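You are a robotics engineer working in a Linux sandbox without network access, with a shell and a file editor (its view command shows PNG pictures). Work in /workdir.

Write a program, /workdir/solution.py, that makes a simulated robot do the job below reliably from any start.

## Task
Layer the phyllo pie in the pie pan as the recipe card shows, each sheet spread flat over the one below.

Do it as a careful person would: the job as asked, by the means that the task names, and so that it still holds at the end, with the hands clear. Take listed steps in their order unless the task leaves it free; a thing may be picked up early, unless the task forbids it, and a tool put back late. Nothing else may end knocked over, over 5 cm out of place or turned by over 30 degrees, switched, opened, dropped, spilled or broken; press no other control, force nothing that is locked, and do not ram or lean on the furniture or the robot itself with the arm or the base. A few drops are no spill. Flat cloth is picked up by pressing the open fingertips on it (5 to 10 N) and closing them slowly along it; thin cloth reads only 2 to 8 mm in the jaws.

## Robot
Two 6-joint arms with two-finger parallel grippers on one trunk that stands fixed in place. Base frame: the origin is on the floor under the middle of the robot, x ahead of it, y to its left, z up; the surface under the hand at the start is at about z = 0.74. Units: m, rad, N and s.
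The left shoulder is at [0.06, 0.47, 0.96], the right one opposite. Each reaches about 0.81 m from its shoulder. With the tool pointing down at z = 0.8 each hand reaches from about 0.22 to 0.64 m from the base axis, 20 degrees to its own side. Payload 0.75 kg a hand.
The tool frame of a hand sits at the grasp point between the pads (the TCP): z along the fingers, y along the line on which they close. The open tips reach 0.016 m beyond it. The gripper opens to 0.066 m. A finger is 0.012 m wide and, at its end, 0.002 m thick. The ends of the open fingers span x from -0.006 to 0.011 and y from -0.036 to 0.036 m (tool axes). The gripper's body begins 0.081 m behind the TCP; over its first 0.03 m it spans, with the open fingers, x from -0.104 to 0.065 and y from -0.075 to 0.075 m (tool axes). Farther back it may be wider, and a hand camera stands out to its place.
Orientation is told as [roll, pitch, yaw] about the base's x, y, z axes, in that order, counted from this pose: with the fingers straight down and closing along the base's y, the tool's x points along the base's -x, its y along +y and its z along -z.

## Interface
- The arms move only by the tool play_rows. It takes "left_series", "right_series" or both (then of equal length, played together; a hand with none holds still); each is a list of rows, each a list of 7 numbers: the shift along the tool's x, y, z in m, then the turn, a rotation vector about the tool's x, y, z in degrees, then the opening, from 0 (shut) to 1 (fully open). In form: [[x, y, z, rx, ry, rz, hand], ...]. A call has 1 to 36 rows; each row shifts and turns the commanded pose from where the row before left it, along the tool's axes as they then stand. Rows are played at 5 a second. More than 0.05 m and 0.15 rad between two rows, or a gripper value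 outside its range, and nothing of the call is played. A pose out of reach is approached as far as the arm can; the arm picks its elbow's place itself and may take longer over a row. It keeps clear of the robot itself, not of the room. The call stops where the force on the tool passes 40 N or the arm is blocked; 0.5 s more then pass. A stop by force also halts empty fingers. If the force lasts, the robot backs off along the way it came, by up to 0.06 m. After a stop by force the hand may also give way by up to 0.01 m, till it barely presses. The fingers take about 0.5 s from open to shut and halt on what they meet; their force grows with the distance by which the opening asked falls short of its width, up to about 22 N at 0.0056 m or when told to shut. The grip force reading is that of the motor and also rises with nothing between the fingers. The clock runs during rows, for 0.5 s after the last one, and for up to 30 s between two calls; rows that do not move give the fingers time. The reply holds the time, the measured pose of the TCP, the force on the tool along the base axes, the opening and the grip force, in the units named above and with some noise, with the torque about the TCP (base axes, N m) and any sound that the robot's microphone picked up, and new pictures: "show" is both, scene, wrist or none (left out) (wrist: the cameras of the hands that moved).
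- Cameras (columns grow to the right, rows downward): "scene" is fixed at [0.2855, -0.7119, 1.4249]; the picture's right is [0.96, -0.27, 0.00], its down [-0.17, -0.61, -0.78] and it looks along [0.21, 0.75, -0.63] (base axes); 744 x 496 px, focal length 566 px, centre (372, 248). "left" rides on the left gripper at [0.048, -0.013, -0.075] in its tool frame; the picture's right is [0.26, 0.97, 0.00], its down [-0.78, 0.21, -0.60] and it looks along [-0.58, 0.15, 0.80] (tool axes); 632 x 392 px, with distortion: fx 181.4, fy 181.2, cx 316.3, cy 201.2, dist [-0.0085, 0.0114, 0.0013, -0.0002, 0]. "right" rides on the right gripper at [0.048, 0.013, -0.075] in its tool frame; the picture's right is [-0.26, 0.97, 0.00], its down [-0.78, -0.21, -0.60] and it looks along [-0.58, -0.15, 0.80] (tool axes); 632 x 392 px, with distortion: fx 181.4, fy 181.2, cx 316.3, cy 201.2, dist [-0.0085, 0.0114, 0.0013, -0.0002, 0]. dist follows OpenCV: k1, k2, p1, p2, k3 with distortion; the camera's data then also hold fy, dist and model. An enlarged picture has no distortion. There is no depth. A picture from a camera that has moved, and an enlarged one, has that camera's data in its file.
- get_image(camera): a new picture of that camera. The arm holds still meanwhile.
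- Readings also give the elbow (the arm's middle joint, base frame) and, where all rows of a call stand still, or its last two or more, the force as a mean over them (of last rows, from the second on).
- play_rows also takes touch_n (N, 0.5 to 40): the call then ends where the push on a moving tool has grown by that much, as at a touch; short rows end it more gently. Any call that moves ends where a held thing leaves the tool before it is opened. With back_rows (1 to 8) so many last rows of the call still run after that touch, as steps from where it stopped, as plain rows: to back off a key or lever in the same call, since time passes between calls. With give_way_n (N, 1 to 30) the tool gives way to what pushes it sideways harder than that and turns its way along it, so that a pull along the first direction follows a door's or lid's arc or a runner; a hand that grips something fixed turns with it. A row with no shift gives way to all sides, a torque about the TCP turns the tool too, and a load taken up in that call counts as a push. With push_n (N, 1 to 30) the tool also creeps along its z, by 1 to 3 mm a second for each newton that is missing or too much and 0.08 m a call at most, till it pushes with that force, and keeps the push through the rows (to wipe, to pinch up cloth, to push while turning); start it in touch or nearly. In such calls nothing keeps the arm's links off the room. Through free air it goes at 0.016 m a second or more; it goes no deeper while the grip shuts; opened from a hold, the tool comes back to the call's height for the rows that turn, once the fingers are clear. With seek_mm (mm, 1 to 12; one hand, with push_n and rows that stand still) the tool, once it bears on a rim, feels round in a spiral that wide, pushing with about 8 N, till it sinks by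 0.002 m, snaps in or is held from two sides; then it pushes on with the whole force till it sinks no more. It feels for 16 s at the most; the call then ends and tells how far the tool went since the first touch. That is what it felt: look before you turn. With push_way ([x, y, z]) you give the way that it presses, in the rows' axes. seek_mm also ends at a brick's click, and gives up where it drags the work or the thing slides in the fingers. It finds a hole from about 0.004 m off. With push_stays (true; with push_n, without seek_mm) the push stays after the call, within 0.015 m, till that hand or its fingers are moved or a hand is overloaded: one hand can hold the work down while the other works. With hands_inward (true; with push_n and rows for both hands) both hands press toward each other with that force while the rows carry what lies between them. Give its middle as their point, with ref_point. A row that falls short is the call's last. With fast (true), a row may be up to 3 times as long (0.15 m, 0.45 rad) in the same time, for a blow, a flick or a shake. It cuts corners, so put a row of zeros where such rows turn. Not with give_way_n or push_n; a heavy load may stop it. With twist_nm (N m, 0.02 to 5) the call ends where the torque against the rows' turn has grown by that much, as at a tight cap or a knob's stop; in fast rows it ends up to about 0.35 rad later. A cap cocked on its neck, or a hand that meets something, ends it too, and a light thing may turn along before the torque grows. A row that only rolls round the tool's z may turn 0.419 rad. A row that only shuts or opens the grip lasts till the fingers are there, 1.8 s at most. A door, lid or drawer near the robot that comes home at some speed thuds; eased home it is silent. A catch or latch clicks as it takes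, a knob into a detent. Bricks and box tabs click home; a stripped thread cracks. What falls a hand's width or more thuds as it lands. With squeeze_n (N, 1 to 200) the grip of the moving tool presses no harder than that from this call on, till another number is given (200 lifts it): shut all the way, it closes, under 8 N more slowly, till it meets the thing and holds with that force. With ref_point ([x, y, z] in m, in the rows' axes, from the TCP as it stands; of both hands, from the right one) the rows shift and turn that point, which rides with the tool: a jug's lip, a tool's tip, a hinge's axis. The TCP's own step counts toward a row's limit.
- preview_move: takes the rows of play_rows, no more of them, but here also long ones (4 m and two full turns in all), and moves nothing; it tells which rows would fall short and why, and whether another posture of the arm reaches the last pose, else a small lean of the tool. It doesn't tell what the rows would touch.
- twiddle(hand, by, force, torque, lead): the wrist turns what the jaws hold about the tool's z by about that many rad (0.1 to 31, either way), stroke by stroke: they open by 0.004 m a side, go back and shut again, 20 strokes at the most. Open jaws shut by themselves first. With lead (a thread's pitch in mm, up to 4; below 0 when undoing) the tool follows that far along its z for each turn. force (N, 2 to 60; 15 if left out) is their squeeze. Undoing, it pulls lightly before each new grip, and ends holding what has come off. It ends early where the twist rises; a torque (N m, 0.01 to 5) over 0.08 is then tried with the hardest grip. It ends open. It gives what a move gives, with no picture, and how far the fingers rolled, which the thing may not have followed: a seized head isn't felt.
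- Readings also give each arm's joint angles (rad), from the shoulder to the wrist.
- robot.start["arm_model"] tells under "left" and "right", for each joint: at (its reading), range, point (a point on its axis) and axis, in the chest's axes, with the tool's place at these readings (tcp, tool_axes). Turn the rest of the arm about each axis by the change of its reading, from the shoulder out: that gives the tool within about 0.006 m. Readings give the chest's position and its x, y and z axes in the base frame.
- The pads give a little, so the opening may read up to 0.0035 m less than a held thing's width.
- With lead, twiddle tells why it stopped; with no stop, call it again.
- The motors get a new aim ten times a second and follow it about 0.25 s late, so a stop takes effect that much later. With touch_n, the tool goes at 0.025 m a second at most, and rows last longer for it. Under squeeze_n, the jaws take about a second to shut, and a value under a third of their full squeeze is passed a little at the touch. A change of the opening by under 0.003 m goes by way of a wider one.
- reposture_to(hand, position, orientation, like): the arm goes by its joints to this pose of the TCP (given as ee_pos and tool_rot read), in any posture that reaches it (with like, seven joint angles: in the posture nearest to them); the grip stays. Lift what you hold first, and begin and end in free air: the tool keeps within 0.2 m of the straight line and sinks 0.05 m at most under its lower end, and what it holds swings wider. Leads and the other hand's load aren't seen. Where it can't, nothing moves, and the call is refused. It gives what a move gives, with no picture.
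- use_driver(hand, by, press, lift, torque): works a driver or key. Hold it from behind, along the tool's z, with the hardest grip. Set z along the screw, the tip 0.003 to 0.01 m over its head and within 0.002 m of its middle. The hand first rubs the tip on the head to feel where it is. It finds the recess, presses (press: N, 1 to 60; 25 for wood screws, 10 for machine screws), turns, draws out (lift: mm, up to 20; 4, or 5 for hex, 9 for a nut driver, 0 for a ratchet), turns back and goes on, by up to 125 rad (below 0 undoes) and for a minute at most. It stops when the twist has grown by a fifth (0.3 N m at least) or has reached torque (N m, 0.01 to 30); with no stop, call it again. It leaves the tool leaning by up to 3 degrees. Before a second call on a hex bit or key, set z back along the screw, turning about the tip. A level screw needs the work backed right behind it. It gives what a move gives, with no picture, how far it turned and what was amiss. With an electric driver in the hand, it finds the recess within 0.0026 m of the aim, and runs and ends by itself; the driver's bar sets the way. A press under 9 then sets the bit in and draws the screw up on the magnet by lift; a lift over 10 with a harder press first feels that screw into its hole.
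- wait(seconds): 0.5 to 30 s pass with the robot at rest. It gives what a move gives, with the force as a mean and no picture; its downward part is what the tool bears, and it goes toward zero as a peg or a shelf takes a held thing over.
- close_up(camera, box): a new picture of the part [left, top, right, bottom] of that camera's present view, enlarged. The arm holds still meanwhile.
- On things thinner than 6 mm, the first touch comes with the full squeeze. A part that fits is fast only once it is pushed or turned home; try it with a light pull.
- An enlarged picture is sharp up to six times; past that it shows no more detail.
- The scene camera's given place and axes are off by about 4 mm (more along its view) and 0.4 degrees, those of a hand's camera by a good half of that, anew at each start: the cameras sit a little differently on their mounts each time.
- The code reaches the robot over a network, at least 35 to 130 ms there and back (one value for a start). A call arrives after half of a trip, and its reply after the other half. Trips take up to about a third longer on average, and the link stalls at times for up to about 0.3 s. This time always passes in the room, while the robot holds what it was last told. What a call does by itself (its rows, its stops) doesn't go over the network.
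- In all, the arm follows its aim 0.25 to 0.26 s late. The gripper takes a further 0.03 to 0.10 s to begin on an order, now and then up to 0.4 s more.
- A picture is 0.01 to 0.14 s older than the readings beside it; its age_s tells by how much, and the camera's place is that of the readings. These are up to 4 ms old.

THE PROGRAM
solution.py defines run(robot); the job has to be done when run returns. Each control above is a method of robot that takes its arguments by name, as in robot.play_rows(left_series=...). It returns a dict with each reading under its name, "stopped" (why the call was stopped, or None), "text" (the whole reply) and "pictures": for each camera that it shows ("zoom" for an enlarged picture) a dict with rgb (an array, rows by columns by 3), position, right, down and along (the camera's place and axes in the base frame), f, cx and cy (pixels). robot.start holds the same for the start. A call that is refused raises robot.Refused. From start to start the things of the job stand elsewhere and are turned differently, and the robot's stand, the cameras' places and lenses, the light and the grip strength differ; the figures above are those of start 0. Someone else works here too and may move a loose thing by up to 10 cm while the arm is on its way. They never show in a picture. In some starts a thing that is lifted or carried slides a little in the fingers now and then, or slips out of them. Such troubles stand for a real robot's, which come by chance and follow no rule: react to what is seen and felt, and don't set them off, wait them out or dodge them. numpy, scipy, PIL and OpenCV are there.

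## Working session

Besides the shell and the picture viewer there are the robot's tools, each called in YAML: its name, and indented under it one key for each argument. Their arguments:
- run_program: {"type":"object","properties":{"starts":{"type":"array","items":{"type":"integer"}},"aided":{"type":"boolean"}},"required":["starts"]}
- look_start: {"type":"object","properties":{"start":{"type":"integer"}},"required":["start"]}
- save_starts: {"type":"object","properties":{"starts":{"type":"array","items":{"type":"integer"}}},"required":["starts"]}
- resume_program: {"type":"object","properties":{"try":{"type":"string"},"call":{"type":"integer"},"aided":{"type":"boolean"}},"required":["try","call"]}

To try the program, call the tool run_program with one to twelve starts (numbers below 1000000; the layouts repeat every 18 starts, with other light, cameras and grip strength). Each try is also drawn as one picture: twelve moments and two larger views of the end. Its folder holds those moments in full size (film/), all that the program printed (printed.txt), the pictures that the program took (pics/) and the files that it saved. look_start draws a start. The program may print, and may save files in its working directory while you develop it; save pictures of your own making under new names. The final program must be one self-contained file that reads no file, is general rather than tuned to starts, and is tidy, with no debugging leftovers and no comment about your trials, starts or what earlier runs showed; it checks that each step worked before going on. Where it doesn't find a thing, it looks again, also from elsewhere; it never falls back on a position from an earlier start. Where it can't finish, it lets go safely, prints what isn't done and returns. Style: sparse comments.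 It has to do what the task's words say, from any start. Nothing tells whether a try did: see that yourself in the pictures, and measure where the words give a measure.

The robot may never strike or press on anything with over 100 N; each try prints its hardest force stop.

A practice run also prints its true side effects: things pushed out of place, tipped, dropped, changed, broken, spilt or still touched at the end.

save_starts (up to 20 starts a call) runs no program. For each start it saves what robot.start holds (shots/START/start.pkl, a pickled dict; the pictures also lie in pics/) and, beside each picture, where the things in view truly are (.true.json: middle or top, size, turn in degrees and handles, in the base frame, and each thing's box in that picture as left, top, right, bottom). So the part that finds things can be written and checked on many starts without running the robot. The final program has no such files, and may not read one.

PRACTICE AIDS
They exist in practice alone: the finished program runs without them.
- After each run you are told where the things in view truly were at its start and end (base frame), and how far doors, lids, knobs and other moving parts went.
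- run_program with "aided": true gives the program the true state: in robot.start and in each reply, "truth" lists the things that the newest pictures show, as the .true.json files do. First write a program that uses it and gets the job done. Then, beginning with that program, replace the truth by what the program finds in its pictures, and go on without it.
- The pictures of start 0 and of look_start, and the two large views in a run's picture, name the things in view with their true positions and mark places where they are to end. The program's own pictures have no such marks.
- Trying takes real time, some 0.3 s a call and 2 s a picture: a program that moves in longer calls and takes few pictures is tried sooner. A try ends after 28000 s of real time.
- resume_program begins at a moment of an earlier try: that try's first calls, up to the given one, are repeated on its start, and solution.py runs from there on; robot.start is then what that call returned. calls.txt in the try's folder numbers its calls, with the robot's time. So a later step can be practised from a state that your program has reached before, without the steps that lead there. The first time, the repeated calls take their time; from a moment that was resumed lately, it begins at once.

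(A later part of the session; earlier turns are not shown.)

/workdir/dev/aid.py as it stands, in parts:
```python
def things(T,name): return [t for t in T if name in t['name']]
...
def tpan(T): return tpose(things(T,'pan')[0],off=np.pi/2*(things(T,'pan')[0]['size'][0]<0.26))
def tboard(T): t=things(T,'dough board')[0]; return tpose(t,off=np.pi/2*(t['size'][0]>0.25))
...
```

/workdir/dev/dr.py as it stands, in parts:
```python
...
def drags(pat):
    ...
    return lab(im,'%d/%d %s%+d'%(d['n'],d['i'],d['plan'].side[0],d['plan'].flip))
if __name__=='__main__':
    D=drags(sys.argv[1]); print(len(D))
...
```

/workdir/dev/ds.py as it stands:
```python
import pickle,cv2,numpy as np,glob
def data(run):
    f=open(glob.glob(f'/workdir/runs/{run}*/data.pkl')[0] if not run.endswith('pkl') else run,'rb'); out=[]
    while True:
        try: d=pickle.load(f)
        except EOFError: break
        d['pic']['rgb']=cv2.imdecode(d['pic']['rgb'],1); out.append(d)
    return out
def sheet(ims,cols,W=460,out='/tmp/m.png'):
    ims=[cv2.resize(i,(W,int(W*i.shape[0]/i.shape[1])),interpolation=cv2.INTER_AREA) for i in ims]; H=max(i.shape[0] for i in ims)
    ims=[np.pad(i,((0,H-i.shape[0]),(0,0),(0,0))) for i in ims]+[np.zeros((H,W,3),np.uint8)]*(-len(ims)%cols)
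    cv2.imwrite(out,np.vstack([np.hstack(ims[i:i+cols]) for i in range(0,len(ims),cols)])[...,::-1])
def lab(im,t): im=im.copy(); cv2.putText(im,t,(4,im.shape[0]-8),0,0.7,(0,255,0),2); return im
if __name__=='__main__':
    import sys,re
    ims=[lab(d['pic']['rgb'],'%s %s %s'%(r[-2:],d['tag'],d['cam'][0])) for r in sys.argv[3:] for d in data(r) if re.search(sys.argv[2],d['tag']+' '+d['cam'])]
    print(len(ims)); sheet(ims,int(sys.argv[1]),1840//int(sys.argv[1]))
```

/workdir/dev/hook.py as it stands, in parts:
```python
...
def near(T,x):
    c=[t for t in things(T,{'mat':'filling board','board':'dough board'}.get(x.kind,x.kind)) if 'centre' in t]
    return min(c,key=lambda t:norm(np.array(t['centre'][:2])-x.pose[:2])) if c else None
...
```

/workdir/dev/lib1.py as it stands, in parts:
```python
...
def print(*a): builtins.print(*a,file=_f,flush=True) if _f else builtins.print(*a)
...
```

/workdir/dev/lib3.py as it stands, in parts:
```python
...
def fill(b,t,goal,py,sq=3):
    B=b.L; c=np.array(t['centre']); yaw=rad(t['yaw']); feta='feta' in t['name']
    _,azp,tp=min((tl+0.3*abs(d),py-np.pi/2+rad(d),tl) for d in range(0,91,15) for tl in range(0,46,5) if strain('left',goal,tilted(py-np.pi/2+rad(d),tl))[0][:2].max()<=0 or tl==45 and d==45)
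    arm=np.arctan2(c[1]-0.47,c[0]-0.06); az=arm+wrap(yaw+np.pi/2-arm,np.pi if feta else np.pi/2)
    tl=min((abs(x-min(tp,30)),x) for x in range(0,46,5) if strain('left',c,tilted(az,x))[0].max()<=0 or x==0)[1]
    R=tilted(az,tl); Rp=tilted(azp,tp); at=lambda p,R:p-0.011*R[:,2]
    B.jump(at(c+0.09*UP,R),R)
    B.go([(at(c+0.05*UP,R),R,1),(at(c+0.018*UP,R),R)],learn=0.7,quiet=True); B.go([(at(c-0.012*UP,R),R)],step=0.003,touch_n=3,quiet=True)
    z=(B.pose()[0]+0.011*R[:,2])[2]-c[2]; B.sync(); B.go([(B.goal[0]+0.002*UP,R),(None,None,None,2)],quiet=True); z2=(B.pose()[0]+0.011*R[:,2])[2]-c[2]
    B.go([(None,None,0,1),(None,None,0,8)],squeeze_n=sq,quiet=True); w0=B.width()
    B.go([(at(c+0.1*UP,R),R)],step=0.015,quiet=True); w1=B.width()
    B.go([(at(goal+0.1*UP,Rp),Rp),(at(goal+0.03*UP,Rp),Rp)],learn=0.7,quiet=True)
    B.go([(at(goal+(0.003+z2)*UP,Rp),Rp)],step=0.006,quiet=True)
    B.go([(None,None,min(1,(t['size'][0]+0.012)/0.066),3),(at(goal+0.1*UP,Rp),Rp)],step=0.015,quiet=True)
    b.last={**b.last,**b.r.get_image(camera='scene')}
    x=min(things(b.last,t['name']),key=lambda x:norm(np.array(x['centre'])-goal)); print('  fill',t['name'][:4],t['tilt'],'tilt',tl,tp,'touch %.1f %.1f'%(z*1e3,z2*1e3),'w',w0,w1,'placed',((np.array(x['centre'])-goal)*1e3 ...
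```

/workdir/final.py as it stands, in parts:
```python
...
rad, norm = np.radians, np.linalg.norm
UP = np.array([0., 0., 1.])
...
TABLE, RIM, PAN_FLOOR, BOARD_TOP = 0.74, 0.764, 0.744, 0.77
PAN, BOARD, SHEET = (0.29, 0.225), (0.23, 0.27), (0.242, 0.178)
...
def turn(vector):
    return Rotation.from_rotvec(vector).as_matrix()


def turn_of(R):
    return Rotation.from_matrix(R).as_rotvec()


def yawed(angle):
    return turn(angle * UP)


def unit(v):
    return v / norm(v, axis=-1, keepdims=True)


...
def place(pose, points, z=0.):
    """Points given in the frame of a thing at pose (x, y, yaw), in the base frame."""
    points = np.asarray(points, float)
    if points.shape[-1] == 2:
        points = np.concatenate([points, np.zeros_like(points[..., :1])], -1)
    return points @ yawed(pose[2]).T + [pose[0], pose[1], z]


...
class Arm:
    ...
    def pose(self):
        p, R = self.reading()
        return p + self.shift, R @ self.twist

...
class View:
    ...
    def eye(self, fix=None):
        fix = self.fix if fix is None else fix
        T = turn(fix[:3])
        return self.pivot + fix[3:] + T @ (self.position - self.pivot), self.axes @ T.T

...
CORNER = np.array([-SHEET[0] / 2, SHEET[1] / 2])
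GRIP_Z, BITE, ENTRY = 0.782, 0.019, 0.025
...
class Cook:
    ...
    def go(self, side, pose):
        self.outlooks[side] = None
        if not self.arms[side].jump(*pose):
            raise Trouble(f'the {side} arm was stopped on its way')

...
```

View /tmp/m.png

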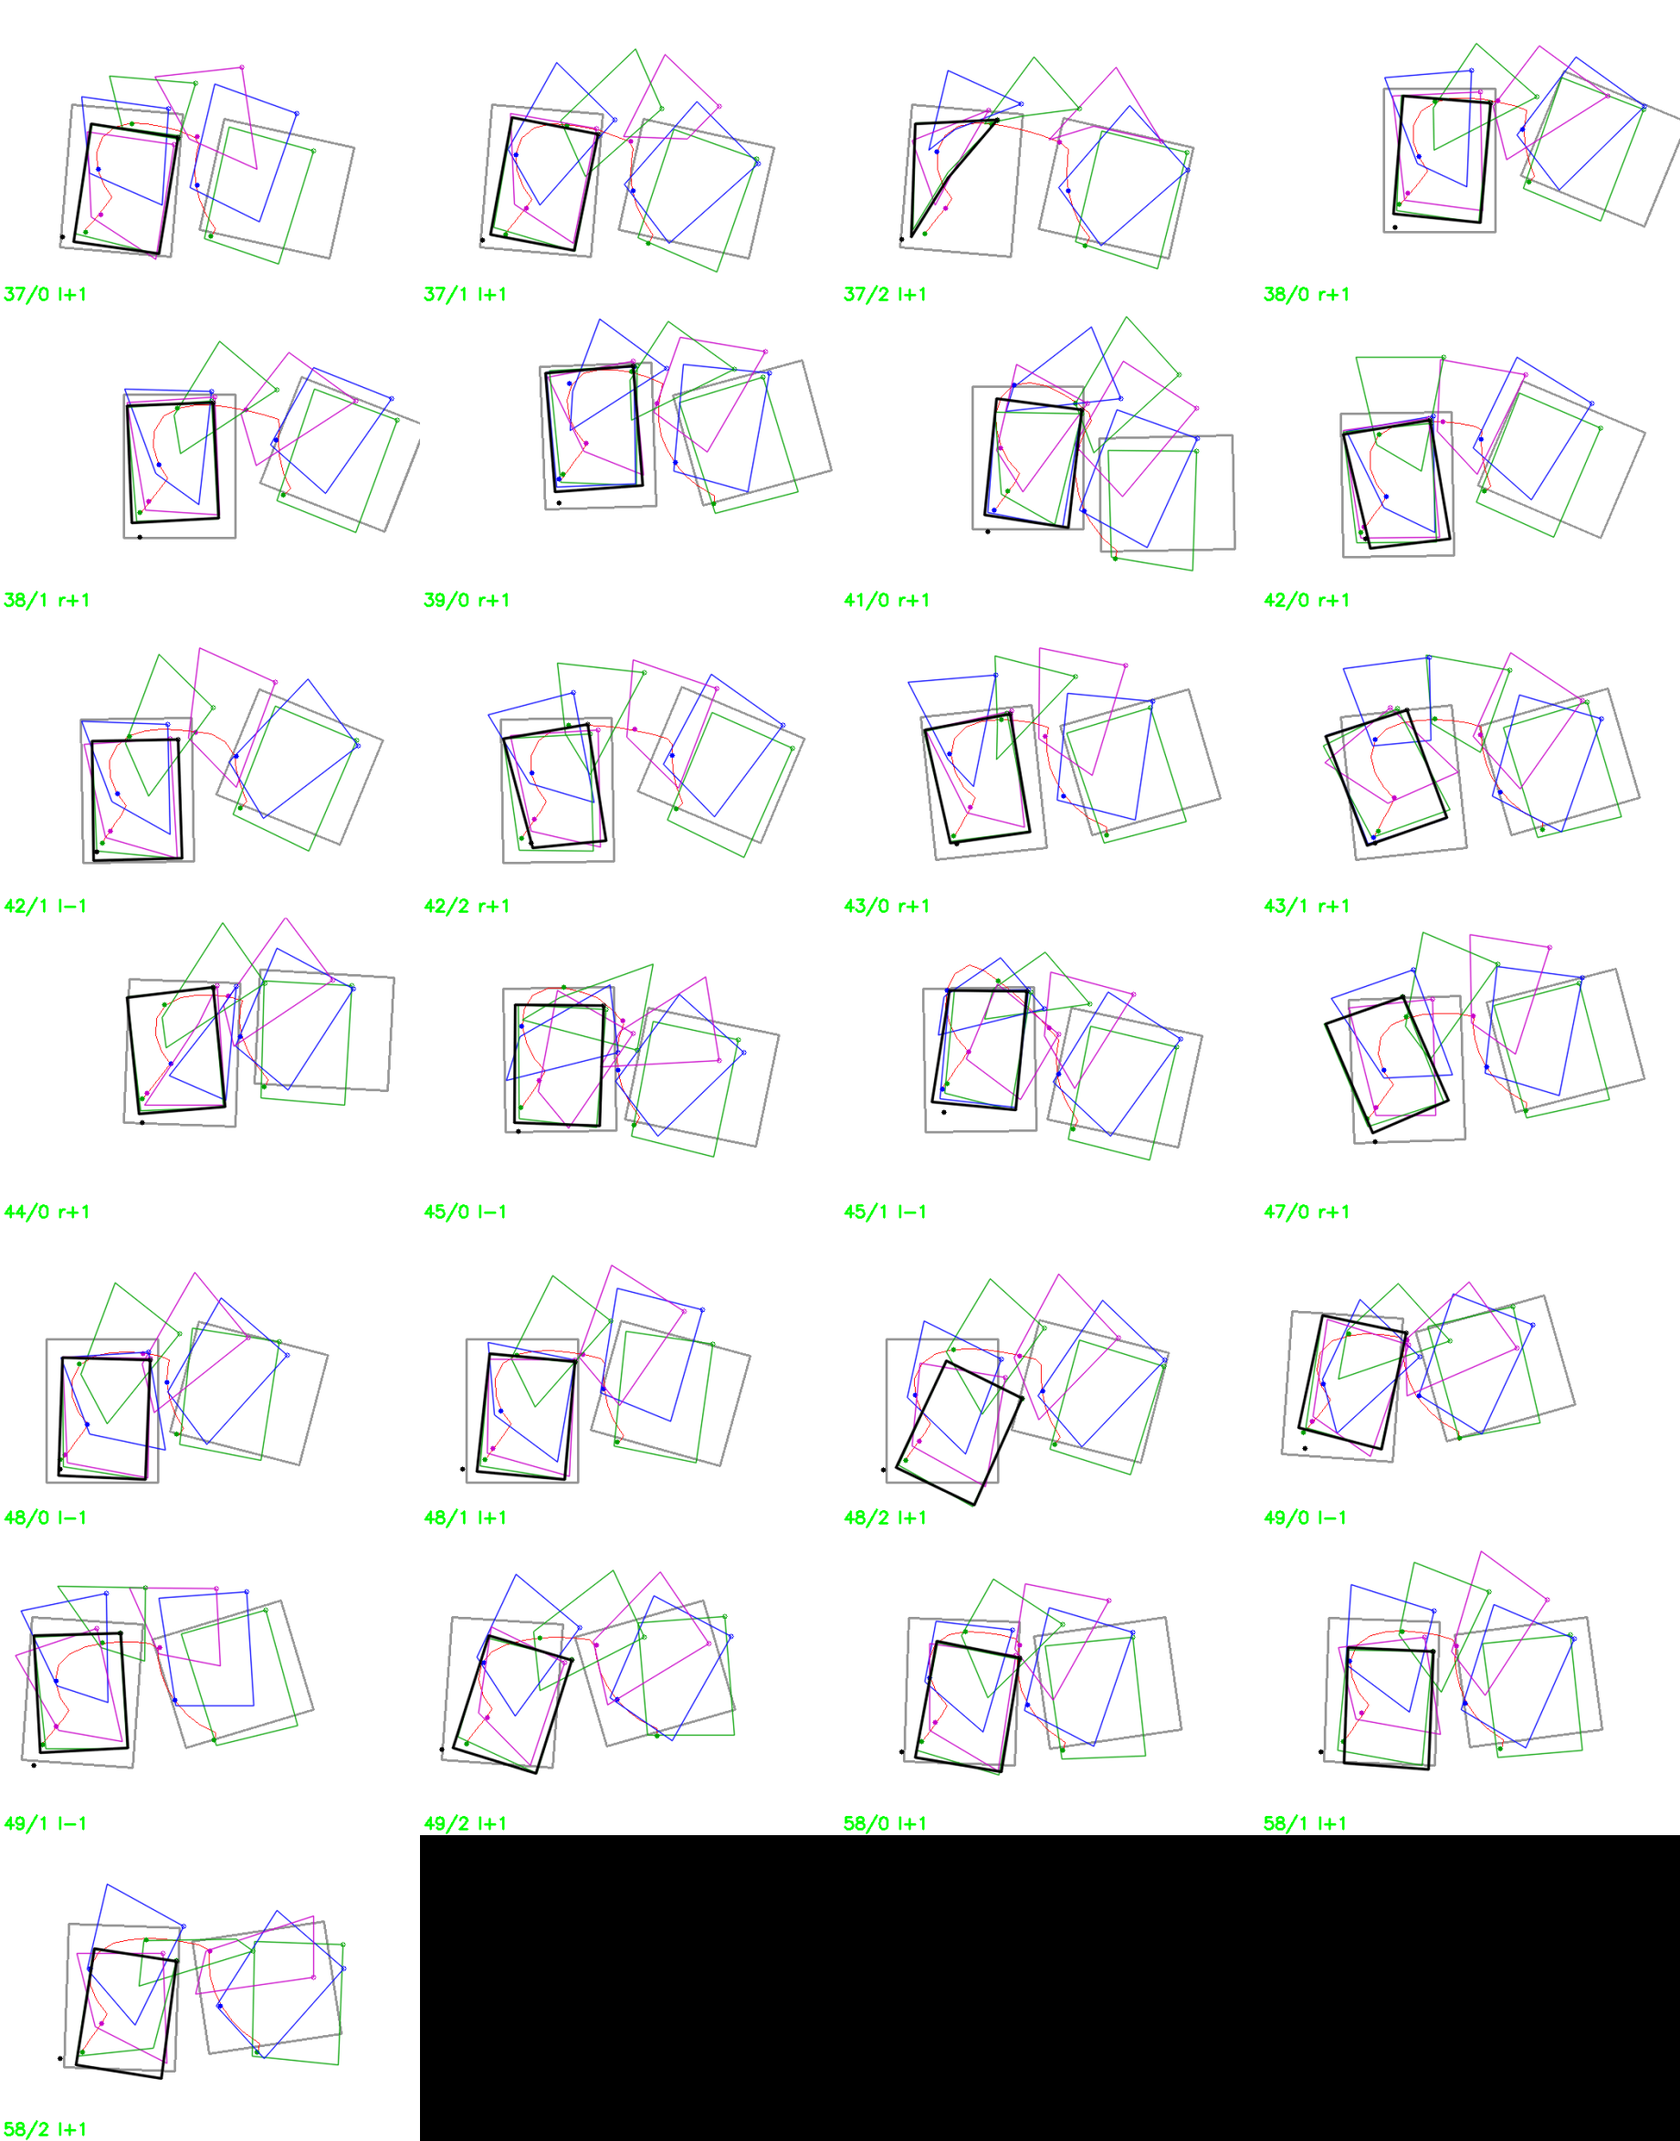

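```bash
cd /workdir && cat > dev/d2.py <<'E'
exec(open('/workdir/dev/dr.py').read().split("if __name__")[0])
def flat(R,flip):
    n=-flip*R[:,1]; ax=np.cross(n,UP); a=np.arctan2(norm(ax),n[2]); z=turn(unit(ax)*a)@R[:,2]
    return np.degrees(np.arctan2(z[1],z[0])),np.degrees(a),np.degrees(np.arctan2(n[1],n[0]))
for d in drags(sys.argv[1]):
    P=d['plan']; pan=tpan(d['T']) if things(d['T'],'pan') else d['pan']; out=[]; f0=None
    for r in d['rec'][:-1]:
        if r['K'] is None: continue
        K=r['K']; az,tilt,nd=flat(r['R'],P.flip); e=K[2]-K[0]; y=np.degrees(np.arctan2(e[1],e[0]))+36.3
        if f0 is None: f0=az-y
        out.append('%3.0f/%3.0f'%(az-f0-np.degrees(pan[2]),y-np.degrees(pan[2])))
    print('%d/%d %s%+d sk%4.0f'%(d['n'],d['i'],P.side[0],P.flip,f0),' '.join(out))
E
python dev/d2.py 024; python -c "import mujoco" ; python -c "import numba"; which gcc cc g++ clang
```

```text
37/0 l+1 sk -43 -10/-10 -19/-14 -37/  5 -37/-18 -22/ -9 -16/ -8 -18/ -6
37/1 l+1 sk -54 -15/-15 -22/-40 -32/-31 -27/-42 -22/-33  -4/ -6  -8/ -7
37/2 l+1 sk -60 -10/-10 -17/-41 -24/-50 -20/-40 -11/-22   1/ 12  -2/  4
38/0 r+1 sk -17 -20/-20 -35/-41 -45/-49 -16/-48  -1/  6  -2/  1  -1/ -5
38/1 r+1 sk -17 -20/-20 -34/-33 -45/-47 -18/-40  -1/  2   6/  5   9/  4
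39/0 r+1 sk -16  15/ 15  -7/-10 -23/-27 -22/-50  11/-42  -1/  6   3/  1   3/  2
41/0 r+1 sk -46  -2/ -2 -14/-23 -28/-37 -29/-38  16/-60  19/-27  21/ -9  23/ -6
42/0 r+1 sk   3 -24/-24 -38/-34 -34/-22 -10/ -2  -1/  7   2/  6   1/  4
42/1 l-1 sk -24 -24/-24 -39/-48 -46/-22 -33/-33 -16/ -0 -10/  2 -11/ -1
42/2 r+1 sk   3 -25/-25 -39/-37 -46/-26 -21/-17  -7/  9   1/  2  10/  4
43/0 r+1 sk -32  11/ 11 -11/-14 -21/-20   1/-28  23/  1  22/  7  24/  6
43/1 r+1 sk -31  10/ 10 -12/-24 -24/-42  -4/-26  23/ -2  13/ 29  15/ 19  23/ 14
44/0 r+1 sk -15  -1/ -1 -15/-26 -23/-39   1/-33   3/  1   6/  7   7/  8
45/0 l-1 sk -14 -13/-13 -28/-42 -36/-71 -37/-89 -23/-64  -4/-23  -2/ -3
45/1 l-1 sk -14 -14/-14 -39/-36 -47/-30 -51/-64 -32/-61 -10/-40   5/ -5   6/ -4
47/0 r+1 sk -15  13/ 13 -10/-11 -19/-11   1/-22   9/ 19  16/  9  18/ 19
48/0 l-1 sk -15  -8/ -8 -24/-37 -33/-40 -27/-31  -9/  1 -10/ -2  -9/ -3
48/1 l+1 sk -44  -8/ -8 -18/-15 -39/-30 -37/-33 -23/-19 -13/ -7 -15/ -6
48/2 l+1 sk -36 -17/-17 -26/-38 -49/-43 -48/-40 -35/-31 -21/-17 -24/-26
49/0 l-1 sk -13  18/ 18  -5/-18 -22/-54 -15/-55  -9/-37   5/-13   6/ -7
49/1 l-1 sk -31  20/ 20   5/  8  -3/ -1  -5/  4   0/ 12   7/ 20   8/  8
49/2 l+1 sk -48   7/  7   0/-23 -25/-51 -28/-53 -23/-34 -12/-20 -16/-16
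58/0 l+1 sk -36   8/  8 -15/-16 -35/-24 -44/-46 -30/-21 -17/-11 -18/-10
58/1 l+1 sk -36   8/  8 -15/-19 -27/-23 -44/-26 -35/-21 -16/ -1 -19/ -6
58/2 l+1 sk -43  -1/ -1 -16/-35 -26/-65 -36/-57 -28/-28 -18/ -4 -20/ -8Traceback (most recent call last):
  File "<string>", line 1, in <module>
    import numba
ModuleNotFoundError: No module named 'numba'
which: no gcc in (/usr/local/sbin:/usr/local/bin:/usr/sbin:/usr/bin:/sbin:/bin)
which: no cc in (/usr/local/sbin:/usr/local/bin:/usr/sbin:/usr/bin:/sbin:/bin)
which: no g++ in (/usr/local/sbin:/usr/local/bin:/usr/sbin:/usr/bin:/sbin:/bin)
which: no clang in (/usr/local/sbin:/usr/local/bin:/usr/sbin:/usr/bin:/sbin:/bin)
```

```bash
cd /tmp && python -c "import mujoco; print(mujoco.__version__)"; python -V; nproc
```

```text
3.10.0
Python 3.13.15
2
```

```bash
cd /workdir && ls runs | tr '\n' ' '; ls runs/024_start47 runs/024_start47/film; python - <<'E'
exec(open('/workdir/dev/dr.py').read().split("if __name__")[0])
d=drags('024_start47')[0]
for t in d['T']:
    if 'sheet' in t['name']: print(t); break
E
python dev/ds.py 4 'drag' 024_start47 024_start48
```

```text
002_start9 003_start0 004_start0 005_start0 006_start0 006_start13 007_start0 007_start8 007_start9 008_start0 008_start3 008_start9 009_start11 009_start2 009_start3 009_start8 010_start11 010_start2 010_start5 010_start8 011_start0 011_start17 011_start2 011_start5 012_start8 013_start8 014_start10 014_start13 014_start14 014_start9 015_start0 015_start2 015_start8 015_start9 016_start0 016_start2 016_start9 017_start0 017_start2 017_start8 017_start9 018_start0 018_start2 018_start8 018_start9 019_start10 019_start13 019_start14 019_start5 020_start18 020_start23 020_start28 020_start31 022_start36 022_start41 022_start46 022_start49 023_start36 024_start37 024_start38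 024_start39 024_start41 024_start42 024_start43 024_start44 024_start45 024_start47 024_start48 024_start49 024_start58 runs/024_start47:
calls.txt
data.pkl
drag.pkl
film
film.png
log.txt
pics
printed.txt
rows.txt
solution.py

runs/024_start47/film:
00_0s.png
01_18s.png
02_37s.png
03_56s.png
04_75s.png
05_94s.png
06_107s.png
07_130s.png
08_155s.png
09_183s.png
10_216s.png
11_253s.png
{'name': 'half phyllo sheet', 'centre': [0.527, -0.33, 0.77], 'corners': [[0.388, -0.275, 0.763], [0.433, -0.447, 0.763], [0.667, -0.385, 0.77], [0.622, -0.213, 0.77]], 'top_z': 0.771, 'own_corners': [[0.388, -0.275, 0.763], [0.433, -0.447, 0.763], [0.667, -0.385, 0.77], [0.622, -0.213, 0.77]], 'lies_open': 1.0}
32
```

View /tmp/m.png

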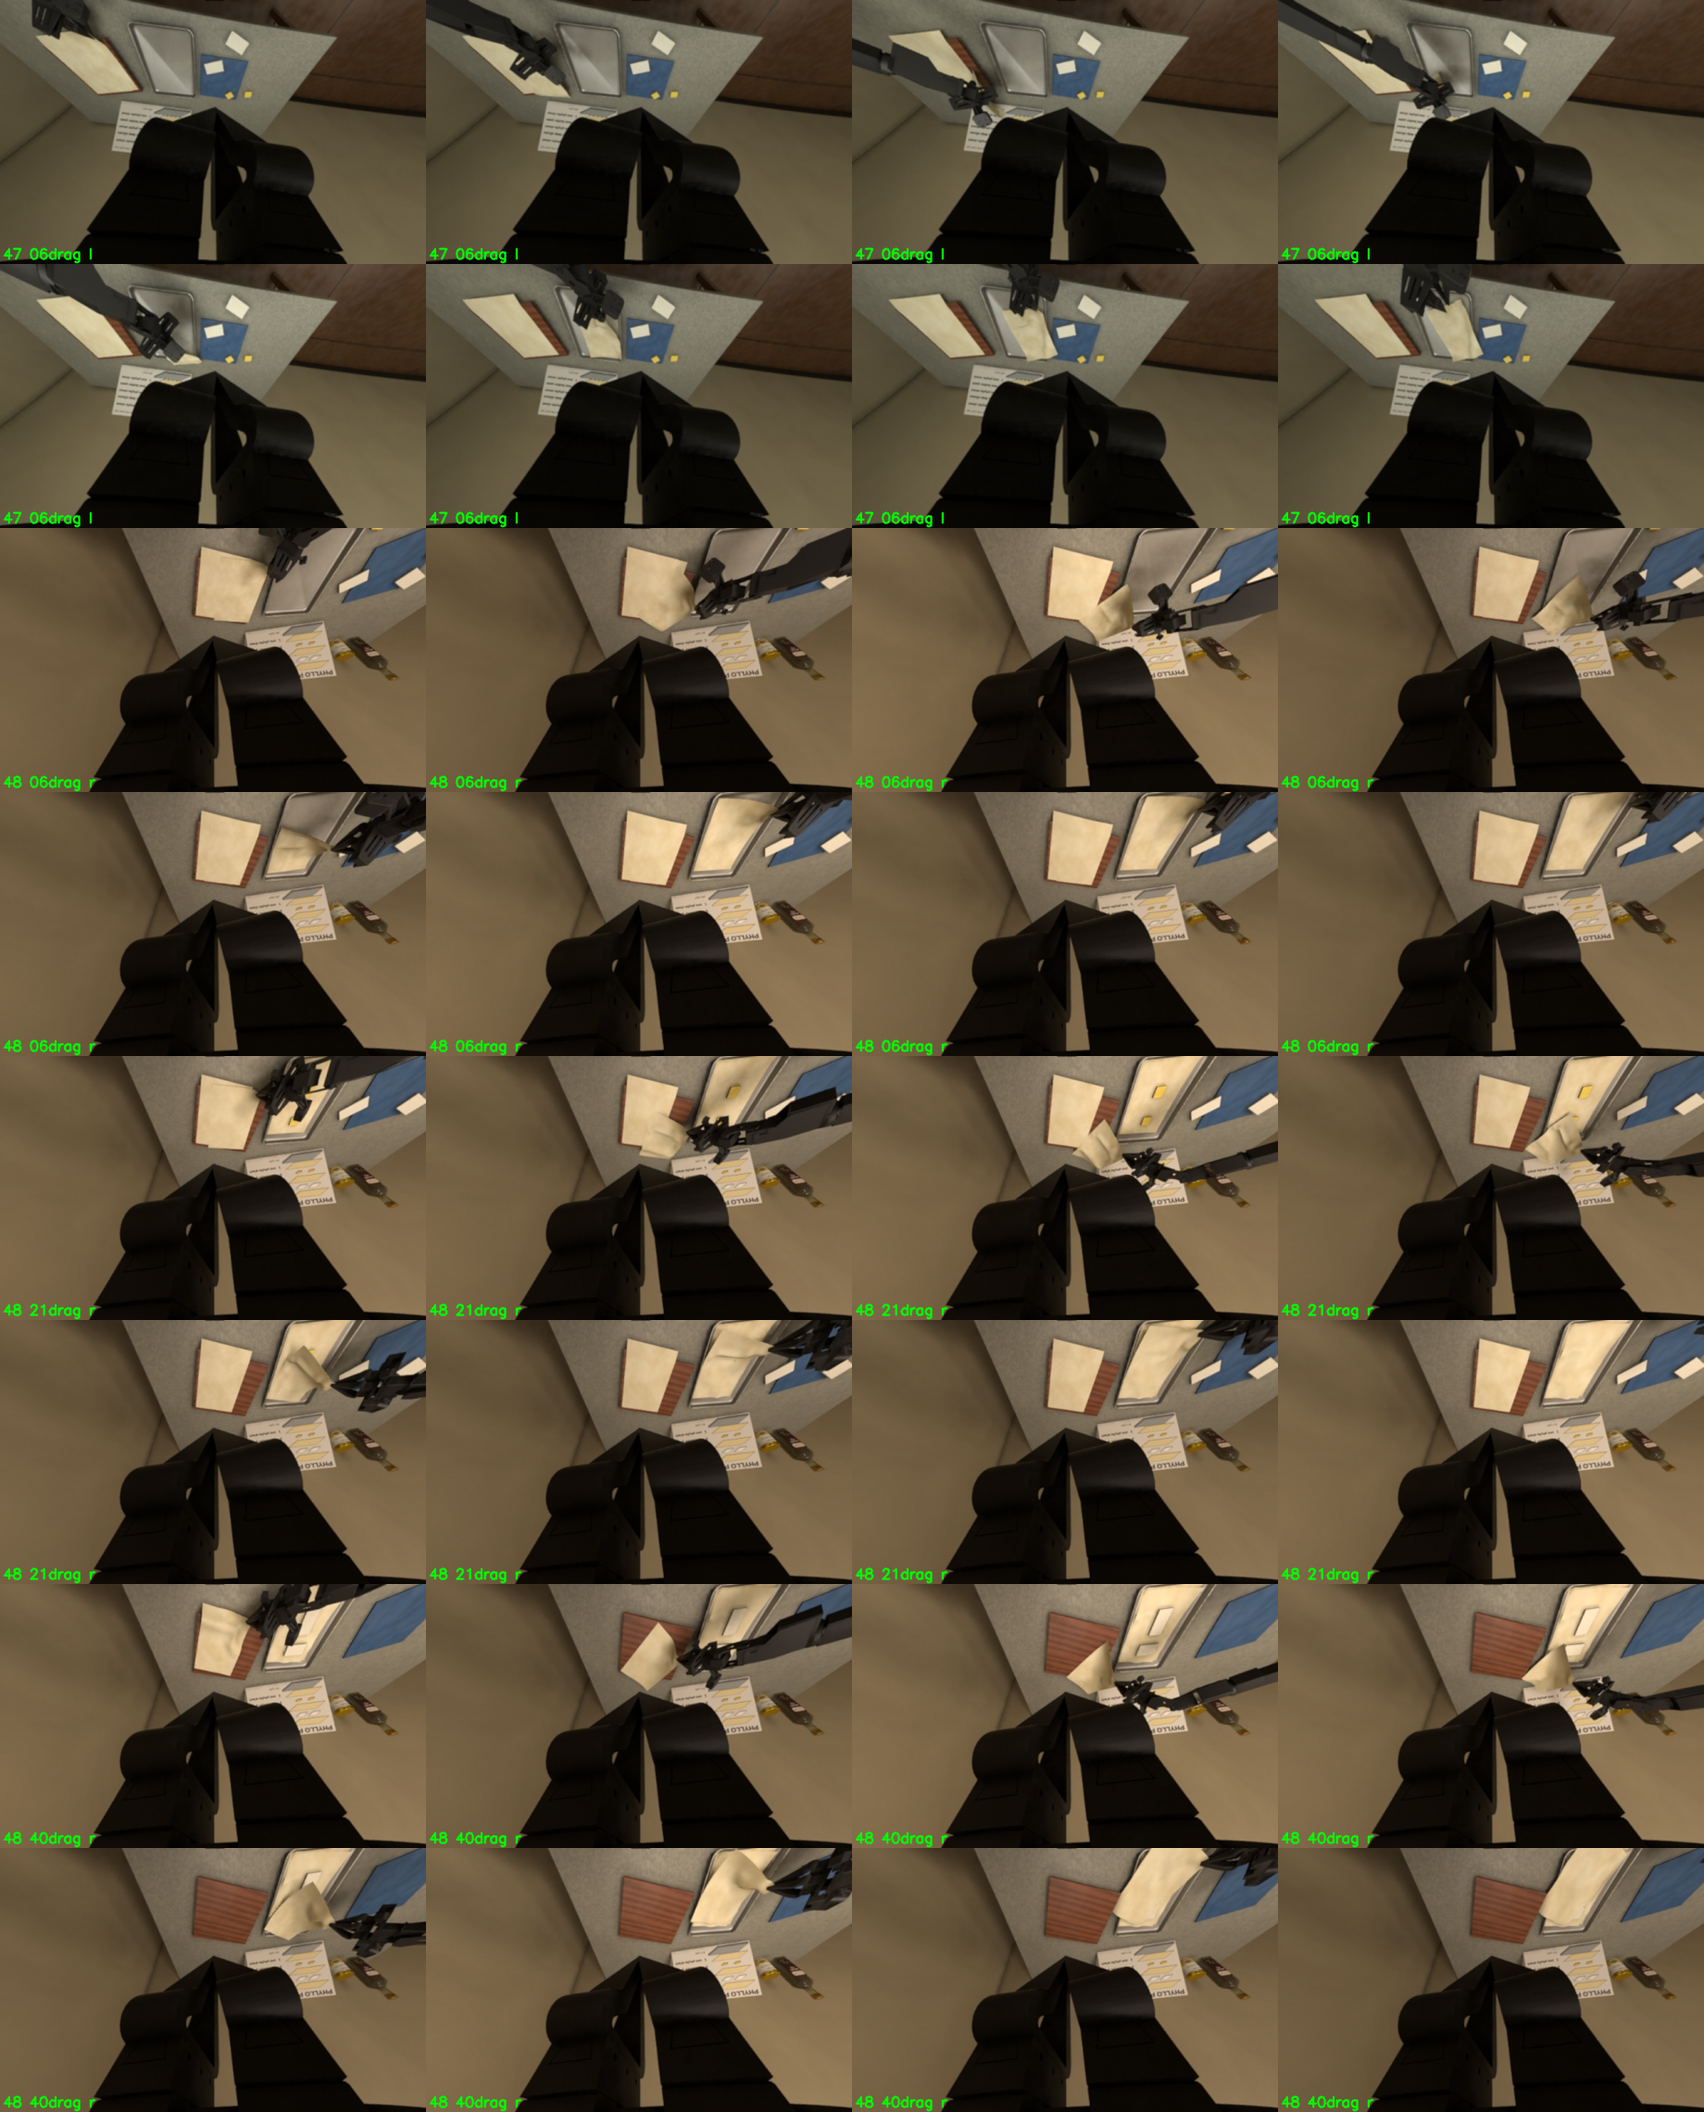

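```bash
cd /workdir && cat > dev/sim.py <<'E'
exec(open('/workdir/dev/dr.py').read().split("if __name__")[0])
import mujoco
def quat(R): q=Rotation.from_matrix(R).as_quat(); return np.r_[q[3],q[:3]]
def S(a): return ' '.join('%.6g'%x for x in np.ravel(a))
DEF=dict(nx=9,ny=7,diag=0,young=2e5,mu=0.6,pins=3,soft=0.004,dt=0.002,edge=0.004)
def build(sheet,board,pan,layer,P):
    nx,ny=P['nx'],P['ny']
    L=np.array([(-SHEET[0]/2+SHEET[0]*i/(nx-1),SHEET[1]/2-SHEET[1]*j/(ny-1)) for i in range(nx) for j in range(ny)])
    V=place(sheet,L,BOARD_TOP+0.0012); el=[]
    for i in range(nx-1):
        for j in range(ny-1):
            a,b,c,d=i*ny+j,i*ny+j+1,(i+1)*ny+j+1,(i+1)*ny+j
            el+=[a,b,c,a,c,d] if (P['diag'] if P['diag']<2 else (i+j+P['diag'])%2)==0 else [a,b,d,b,c,d]
    def box(pose,c,half,R=np.eye(3)): return '<geom type="box" pos="%s" size="%s" quat="%s"/>'%(S(place(pose,np.array(c,float))),S(half),S(quat(yawed(pose[2])@R)))
    g=['<geom type="plane" pos="0 0 %f" size="2 2 .1"/>'%TABLE,box(board,(0,0,0.755),(BOARD[0]/2,BOARD[1]/2,0.015)),box(pan,(0,0,0.734+0.001*layer),(.137,.104,0.01))]
    for s in(1,-1):
        g+=[box(pan,(s*0.140,0,0.752),(.002,.110,.012),turn(np.array([0,s*0.35,0]))),box(pan,(0,s*0.1075,0.752),(.143,.002,.012),turn(np.array([-s*0.35,0,0])))]
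        if layer==1: g+=[box(pan,(s*.05,0,0.75),(.017,.017,.005))]
        if layer==2: g+=[box(pan,(s*.05,0,0.7605),(.039,.023,.0055) if P.get('feta',0)==0 else (.023,.039,.0055)),box(pan,(s*.05,0,0.75),(.03,.03,.005))]
    pins=[0,1,ny,ny+1][:P['pins']]
    eq=''.join('<connect body1="s_%d" body2="hand" anchor="0 0 0" solref="%g 1" solimp=".9 .95 .001"/>'%(k,P['soft'] if k else 0.004) for k in pins)
    xml='''<mujoco><option timestep="%g" integrator="implicitfast" solver="CG" iterations="60" tolerance="1e-7" viscosity="0.0005" cone="pyramidal"/><size memory="50M"/>
<default><geom friction="%g" solref="0.004 1" priority="1"/></default><worldbody>%s
<body name="hand" mocap="true" pos="%s"/>
<flexcomp name="s" type="direct" dim="2" radius="0.0008" mass="0.008" point="%s" element="%s"><edge equality="true" solref="%g 1" solimp=".95 .99 .001" damping="0.005"/><contact selfcollide="none" internal="false"/><elasticity young="%g" poisson="0" thickness="0.001" elastic2d="bend" damping="0.002"/></flexcomp>
</worldbody><equality>%s</equality></mujoco>'''%(P['dt'],P['mu'],''.join(g),S(V[0]),S(V),' '.join(map(str,el)),P['edge'],P['young'],eq)
    m=mujoco.MjModel.from_xml_string(xml); return m,mujoco.MjData(m),V,[0,ny-1,nx*ny-1,(nx-1)*ny]
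def flatten(R,flip):
    n=-flip*R[:,1]; ax=np.cross(n,UP); return turn(unit(ax+1e-12)*np.arctan2(norm(ax),n[2]))@R
def simulate(sheet,board,pan,layer,flip,path,P,speed=0.09,release=True):
    """path: (tip,R) with the first at the grip; gives the mesh at each of them and after letting go."""
    P={**DEF,**P}; m,d,V,corners=build(sheet,board,pan,layer,P)
    F=flatten(path[0][1],flip); tip0=np.r_[path[0][0][:2],V[0,2]]; off=V[0]-tip0
    p,Q=tip0,np.eye(3); out=[]
    for tip,R in path:
        Q1=R@F.T; r=turn_of(Q.T@Q1); n=int(max(norm(tip-p)/speed,norm(r)/0.6,0.1)/P['dt']/5)
        for t in np.arange(1,n+1)/n:
            Qt=Q@turn(r*t); d.mocap_pos[0]=p+(tip-p)*t+Qt@off; d.mocap_quat[0]=quat(Qt); mujoco.mj_step(m,d,5)
        p,Q=tip,Q1; out.append(d.flexvert_xpos.copy())
    if release:
        d.eq_active[m.eq_type==mujoco.mjtEq.mjEQ_CONNECT]=0; mujoco.mj_step(m,d,int(0.6/P['dt'])); out.append(d.flexvert_xpos.copy())
    return np.array(out),corners
def replay(d,P):
    pl=d['plan']; T=d['T']; pan=tpan(T) if things(T,'pan') else d['pan']; board=tboard(T) if things(T,'dough board') else d['board']
    rec=d['rec'][:-1]; K=rec[0]['K']; e=K[3]-K[0]+K[2]-K[1]; y=np.arctan2(e[1],e[0]); sheet=np.r_[(K[2]+place((0,0,y),CORNER))[:2],y]
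    path=list(zip(pl.tips,pl.axes[1:])); idx=[min(4*j,len(path)-1) for j in range(len(rec))]
    held=CORNER+(0.018,-0.016); path[0]=(place(sheet,held,GRIP_Z),path[0][1])
    dp=np.array([r['tip']-path[i][0] for r,i in zip(rec,idx)]); dp[0]=0
    path=[(p+[np.interp(i,idx,dp[:,k]) for k in range(3)],R) for i,(p,R) in enumerate(path)]
    X,c=simulate(sheet,board,pan,d['i'],pl.flip,path,P,release=False)
    return X[idx][:,c],np.array([r['K'] if r['K'] is not None else np.full((4,3),np.nan) for r in rec]),pan
def yaw_of(K,pan): e=K[...,2,:]-K[...,0,:]; return np.degrees(np.arctan2(e[...,1],e[...,0])-pan[2])+36.3
E
cat > /tmp/t.py <<'E'
exec(open('/workdir/dev/sim.py').read())
D=drags('024')
for P in [dict(diag=0),dict(diag=1)]:
  for d in (D[3],D[15]):
    t=time.time(); a,b,pan=replay(d,P); print(P,d['n'],'%.1fs'%(time.time()-t)); print(yaw_of(a,pan),yaw_of(b,pan)); print((norm(a-b,axis=-1)*1e3).round().T)
E
python /tmp/t.py
```

```text
{'diag': 0} 38 1.5s
[-20.1 -49.5 -45.3 -13.5   4.   21.9  18.5] [-20.3 -41.1 -48.5 -47.7   6.3   1.2  -4.6]
[[  7.   8.   9.   5.   5.   4.   7.]
 [ 22.  41.  35.  91. 104. 145. 161.]
 [  1.  36.  28. 131.  39. 102. 129.]
 [  4.  15.  43. 105.  25.  12.  28.]]
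{'diag': 0} 47 1.6s
[ 13.4 -23.1 -39.7 -16.6  17.3  23.2  26.4] [ 13.1 -11.1 -11.3 -21.9  19.    8.5  19.3]
[[  4.  11.  11.   4.   5.   7.  11.]
 [ 23.  49.  88.  26. 108.  68.  49.]
 [  1.  52. 104.  25.  23.  83.  63.]
 [  2.  32.  86.  65.  65.  61. 102.]]
{'diag': 1} 38 1.5s
[-20.2 -51.7 -70.2 -28.3   6.5  23.2  24.4] [-20.3 -41.1 -48.5 -47.7   6.3   1.2  -4.6]
[[  7.   8.   9.   5.   5.   5.   7.]
 [ 10.  39.  65.  55.  25.  84. 129.]
 [  2.  46.  81.  79.  36. 115. 157.]
 [  4.  20.  70.  70.  50.  63. 106.]]
{'diag': 1} 47 1.6s
[ 13.3 -25.  -73.5 -68.5 -16.5  -3.9  -3.1] [ 13.1 -11.1 -11.3 -21.9  19.    8.5  19.3]
[[  3.  11.  10.   4.   5.   7.   8.]
 [  8.  60. 116.  42.  92.  31.  46.]
 [  2.  65. 203. 173. 138.  60. 118.]
 [  2.  31. 122. 207. 132.  57. 102.]]
```

```bash
cd /workdir && cat > dev/fit1.py <<'E'
exec(open('/workdir/dev/sim.py').read())
import multiprocessing as mp,json
D=drags('024'); sub=[D[i] for i in (0,3,6,10,13,15,18,22)]
def ev(P):
    try:
        E=[];Y=[]
        for d in sub:
            a,b,pan=replay(d,P); E.append(np.nanmean(np.minimum(norm(a-b,axis=-1),0.1)[1:,1:])); Y.append(abs(yaw_of(a,pan)-yaw_of(b,pan))[-1])
        return float(np.mean(E)*1e3),float(np.mean(Y)),P
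    except Exception as e: return 999,0,P
def rnd(r):
    nx,ny=[(7,5),(8,6),(9,7),(10,8),(11,8),(12,9)][r.integers(6)]
    return dict(nx=nx,ny=ny,diag=int(r.integers(4)),young=float('%.2g'%10**r.uniform(4.7,7)),mu=round(r.uniform(.2,1),2),pins=int(r.choice([3,4])),soft=float('%.2g'%10**r.uniform(-2.4,-1.3)),edge=float('%.2g'%10**r.uniform(-2.4,-1.7)))
if __name__=='__main__':
    r=np.random.default_rng(0); out=[]
    with mp.Pool(2) as p:
        t=time.time()
        for x in p.imap_unordered(ev,[rnd(r) for _ in range(200)]):
            out.append(x)
            if time.time()-t>520: break
    json.dump(out,open('/tmp/fit1.json','w')); print(len(out))
    for x in sorted(out,key=lambda x:x[0])[:16]: print('%.1f %.1f'%x[:2],x[2])
E
OMP_NUM_THREADS=1 python dev/fit1.py 2>&1 | grep -v WARN | tail -20
```

```text
64
64.7 15.0 {'nx': 8, 'ny': 6, 'diag': 2, 'young': 1200000.0, 'mu': 0.97, 'pins': 4, 'soft': 0.0048, 'edge': 0.0089}
64.7 14.3 {'nx': 11, 'ny': 8, 'diag': 2, 'young': 1700000.0, 'mu': 0.77, 'pins': 3, 'soft': 0.0061, 'edge': 0.0075}
64.9 20.2 {'nx': 7, 'ny': 5, 'diag': 2, 'young': 2200000.0, 'mu': 0.72, 'pins': 4, 'soft': 0.0048, 'edge': 0.0059}
66.2 18.8 {'nx': 7, 'ny': 5, 'diag': 1, 'young': 210000.0, 'mu': 0.89, 'pins': 4, 'soft': 0.015, 'edge': 0.0069}
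66.7 20.4 {'nx': 7, 'ny': 5, 'diag': 1, 'young': 740000.0, 'mu': 0.83, 'pins': 3, 'soft': 0.017, 'edge': 0.0055}
67.1 13.3 {'nx': 11, 'ny': 8, 'diag': 3, 'young': 980000.0, 'mu': 0.43, 'pins': 3, 'soft': 0.032, 'edge': 0.011}
67.2 21.4 {'nx': 7, 'ny': 5, 'diag': 2, 'young': 2400000.0, 'mu': 0.63, 'pins': 4, 'soft': 0.043, 'edge': 0.015}
67.3 13.6 {'nx': 12, 'ny': 9, 'diag': 0, 'young': 7400000.0, 'mu': 0.49, 'pins': 4, 'soft': 0.02, 'edge': 0.018}
67.5 14.1 {'nx': 11, 'ny': 8, 'diag': 1, 'young': 520000.0, 'mu': 0.94, 'pins': 4, 'soft': 0.0044, 'edge': 0.013}
67.6 14.0 {'nx': 7, 'ny': 5, 'diag': 2, 'young': 670000.0, 'mu': 0.99, 'pins': 4, 'soft': 0.0063, 'edge': 0.019}
67.6 10.8 {'nx': 12, 'ny': 9, 'diag': 0, 'young': 8000000.0, 'mu': 0.32, 'pins': 4, 'soft': 0.047, 'edge': 0.017}
67.8 21.4 {'nx': 8, 'ny': 6, 'diag': 0, 'young': 2400000.0, 'mu': 0.94, 'pins': 4, 'soft': 0.0041, 'edge': 0.016}
67.8 11.3 {'nx': 12, 'ny': 9, 'diag': 2, 'young': 6300000.0, 'mu': 0.58, 'pins': 4, 'soft': 0.035, 'edge': 0.012}
68.0 13.3 {'nx': 7, 'ny': 5, 'diag': 1, 'young': 490000.0, 'mu': 0.59, 'pins': 3, 'soft': 0.047, 'edge': 0.014}
68.1 17.8 {'nx': 7, 'ny': 5, 'diag': 2, 'young': 1500000.0, 'mu': 0.69, 'pins': 4, 'soft': 0.05, 'edge': 0.019}
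68.3 12.0 {'nx': 7, 'ny': 5, 'diag': 3, 'young': 640000.0, 'mu': 0.85, 'pins': 3, 'soft': 0.021, 'edge': 0.017}
```

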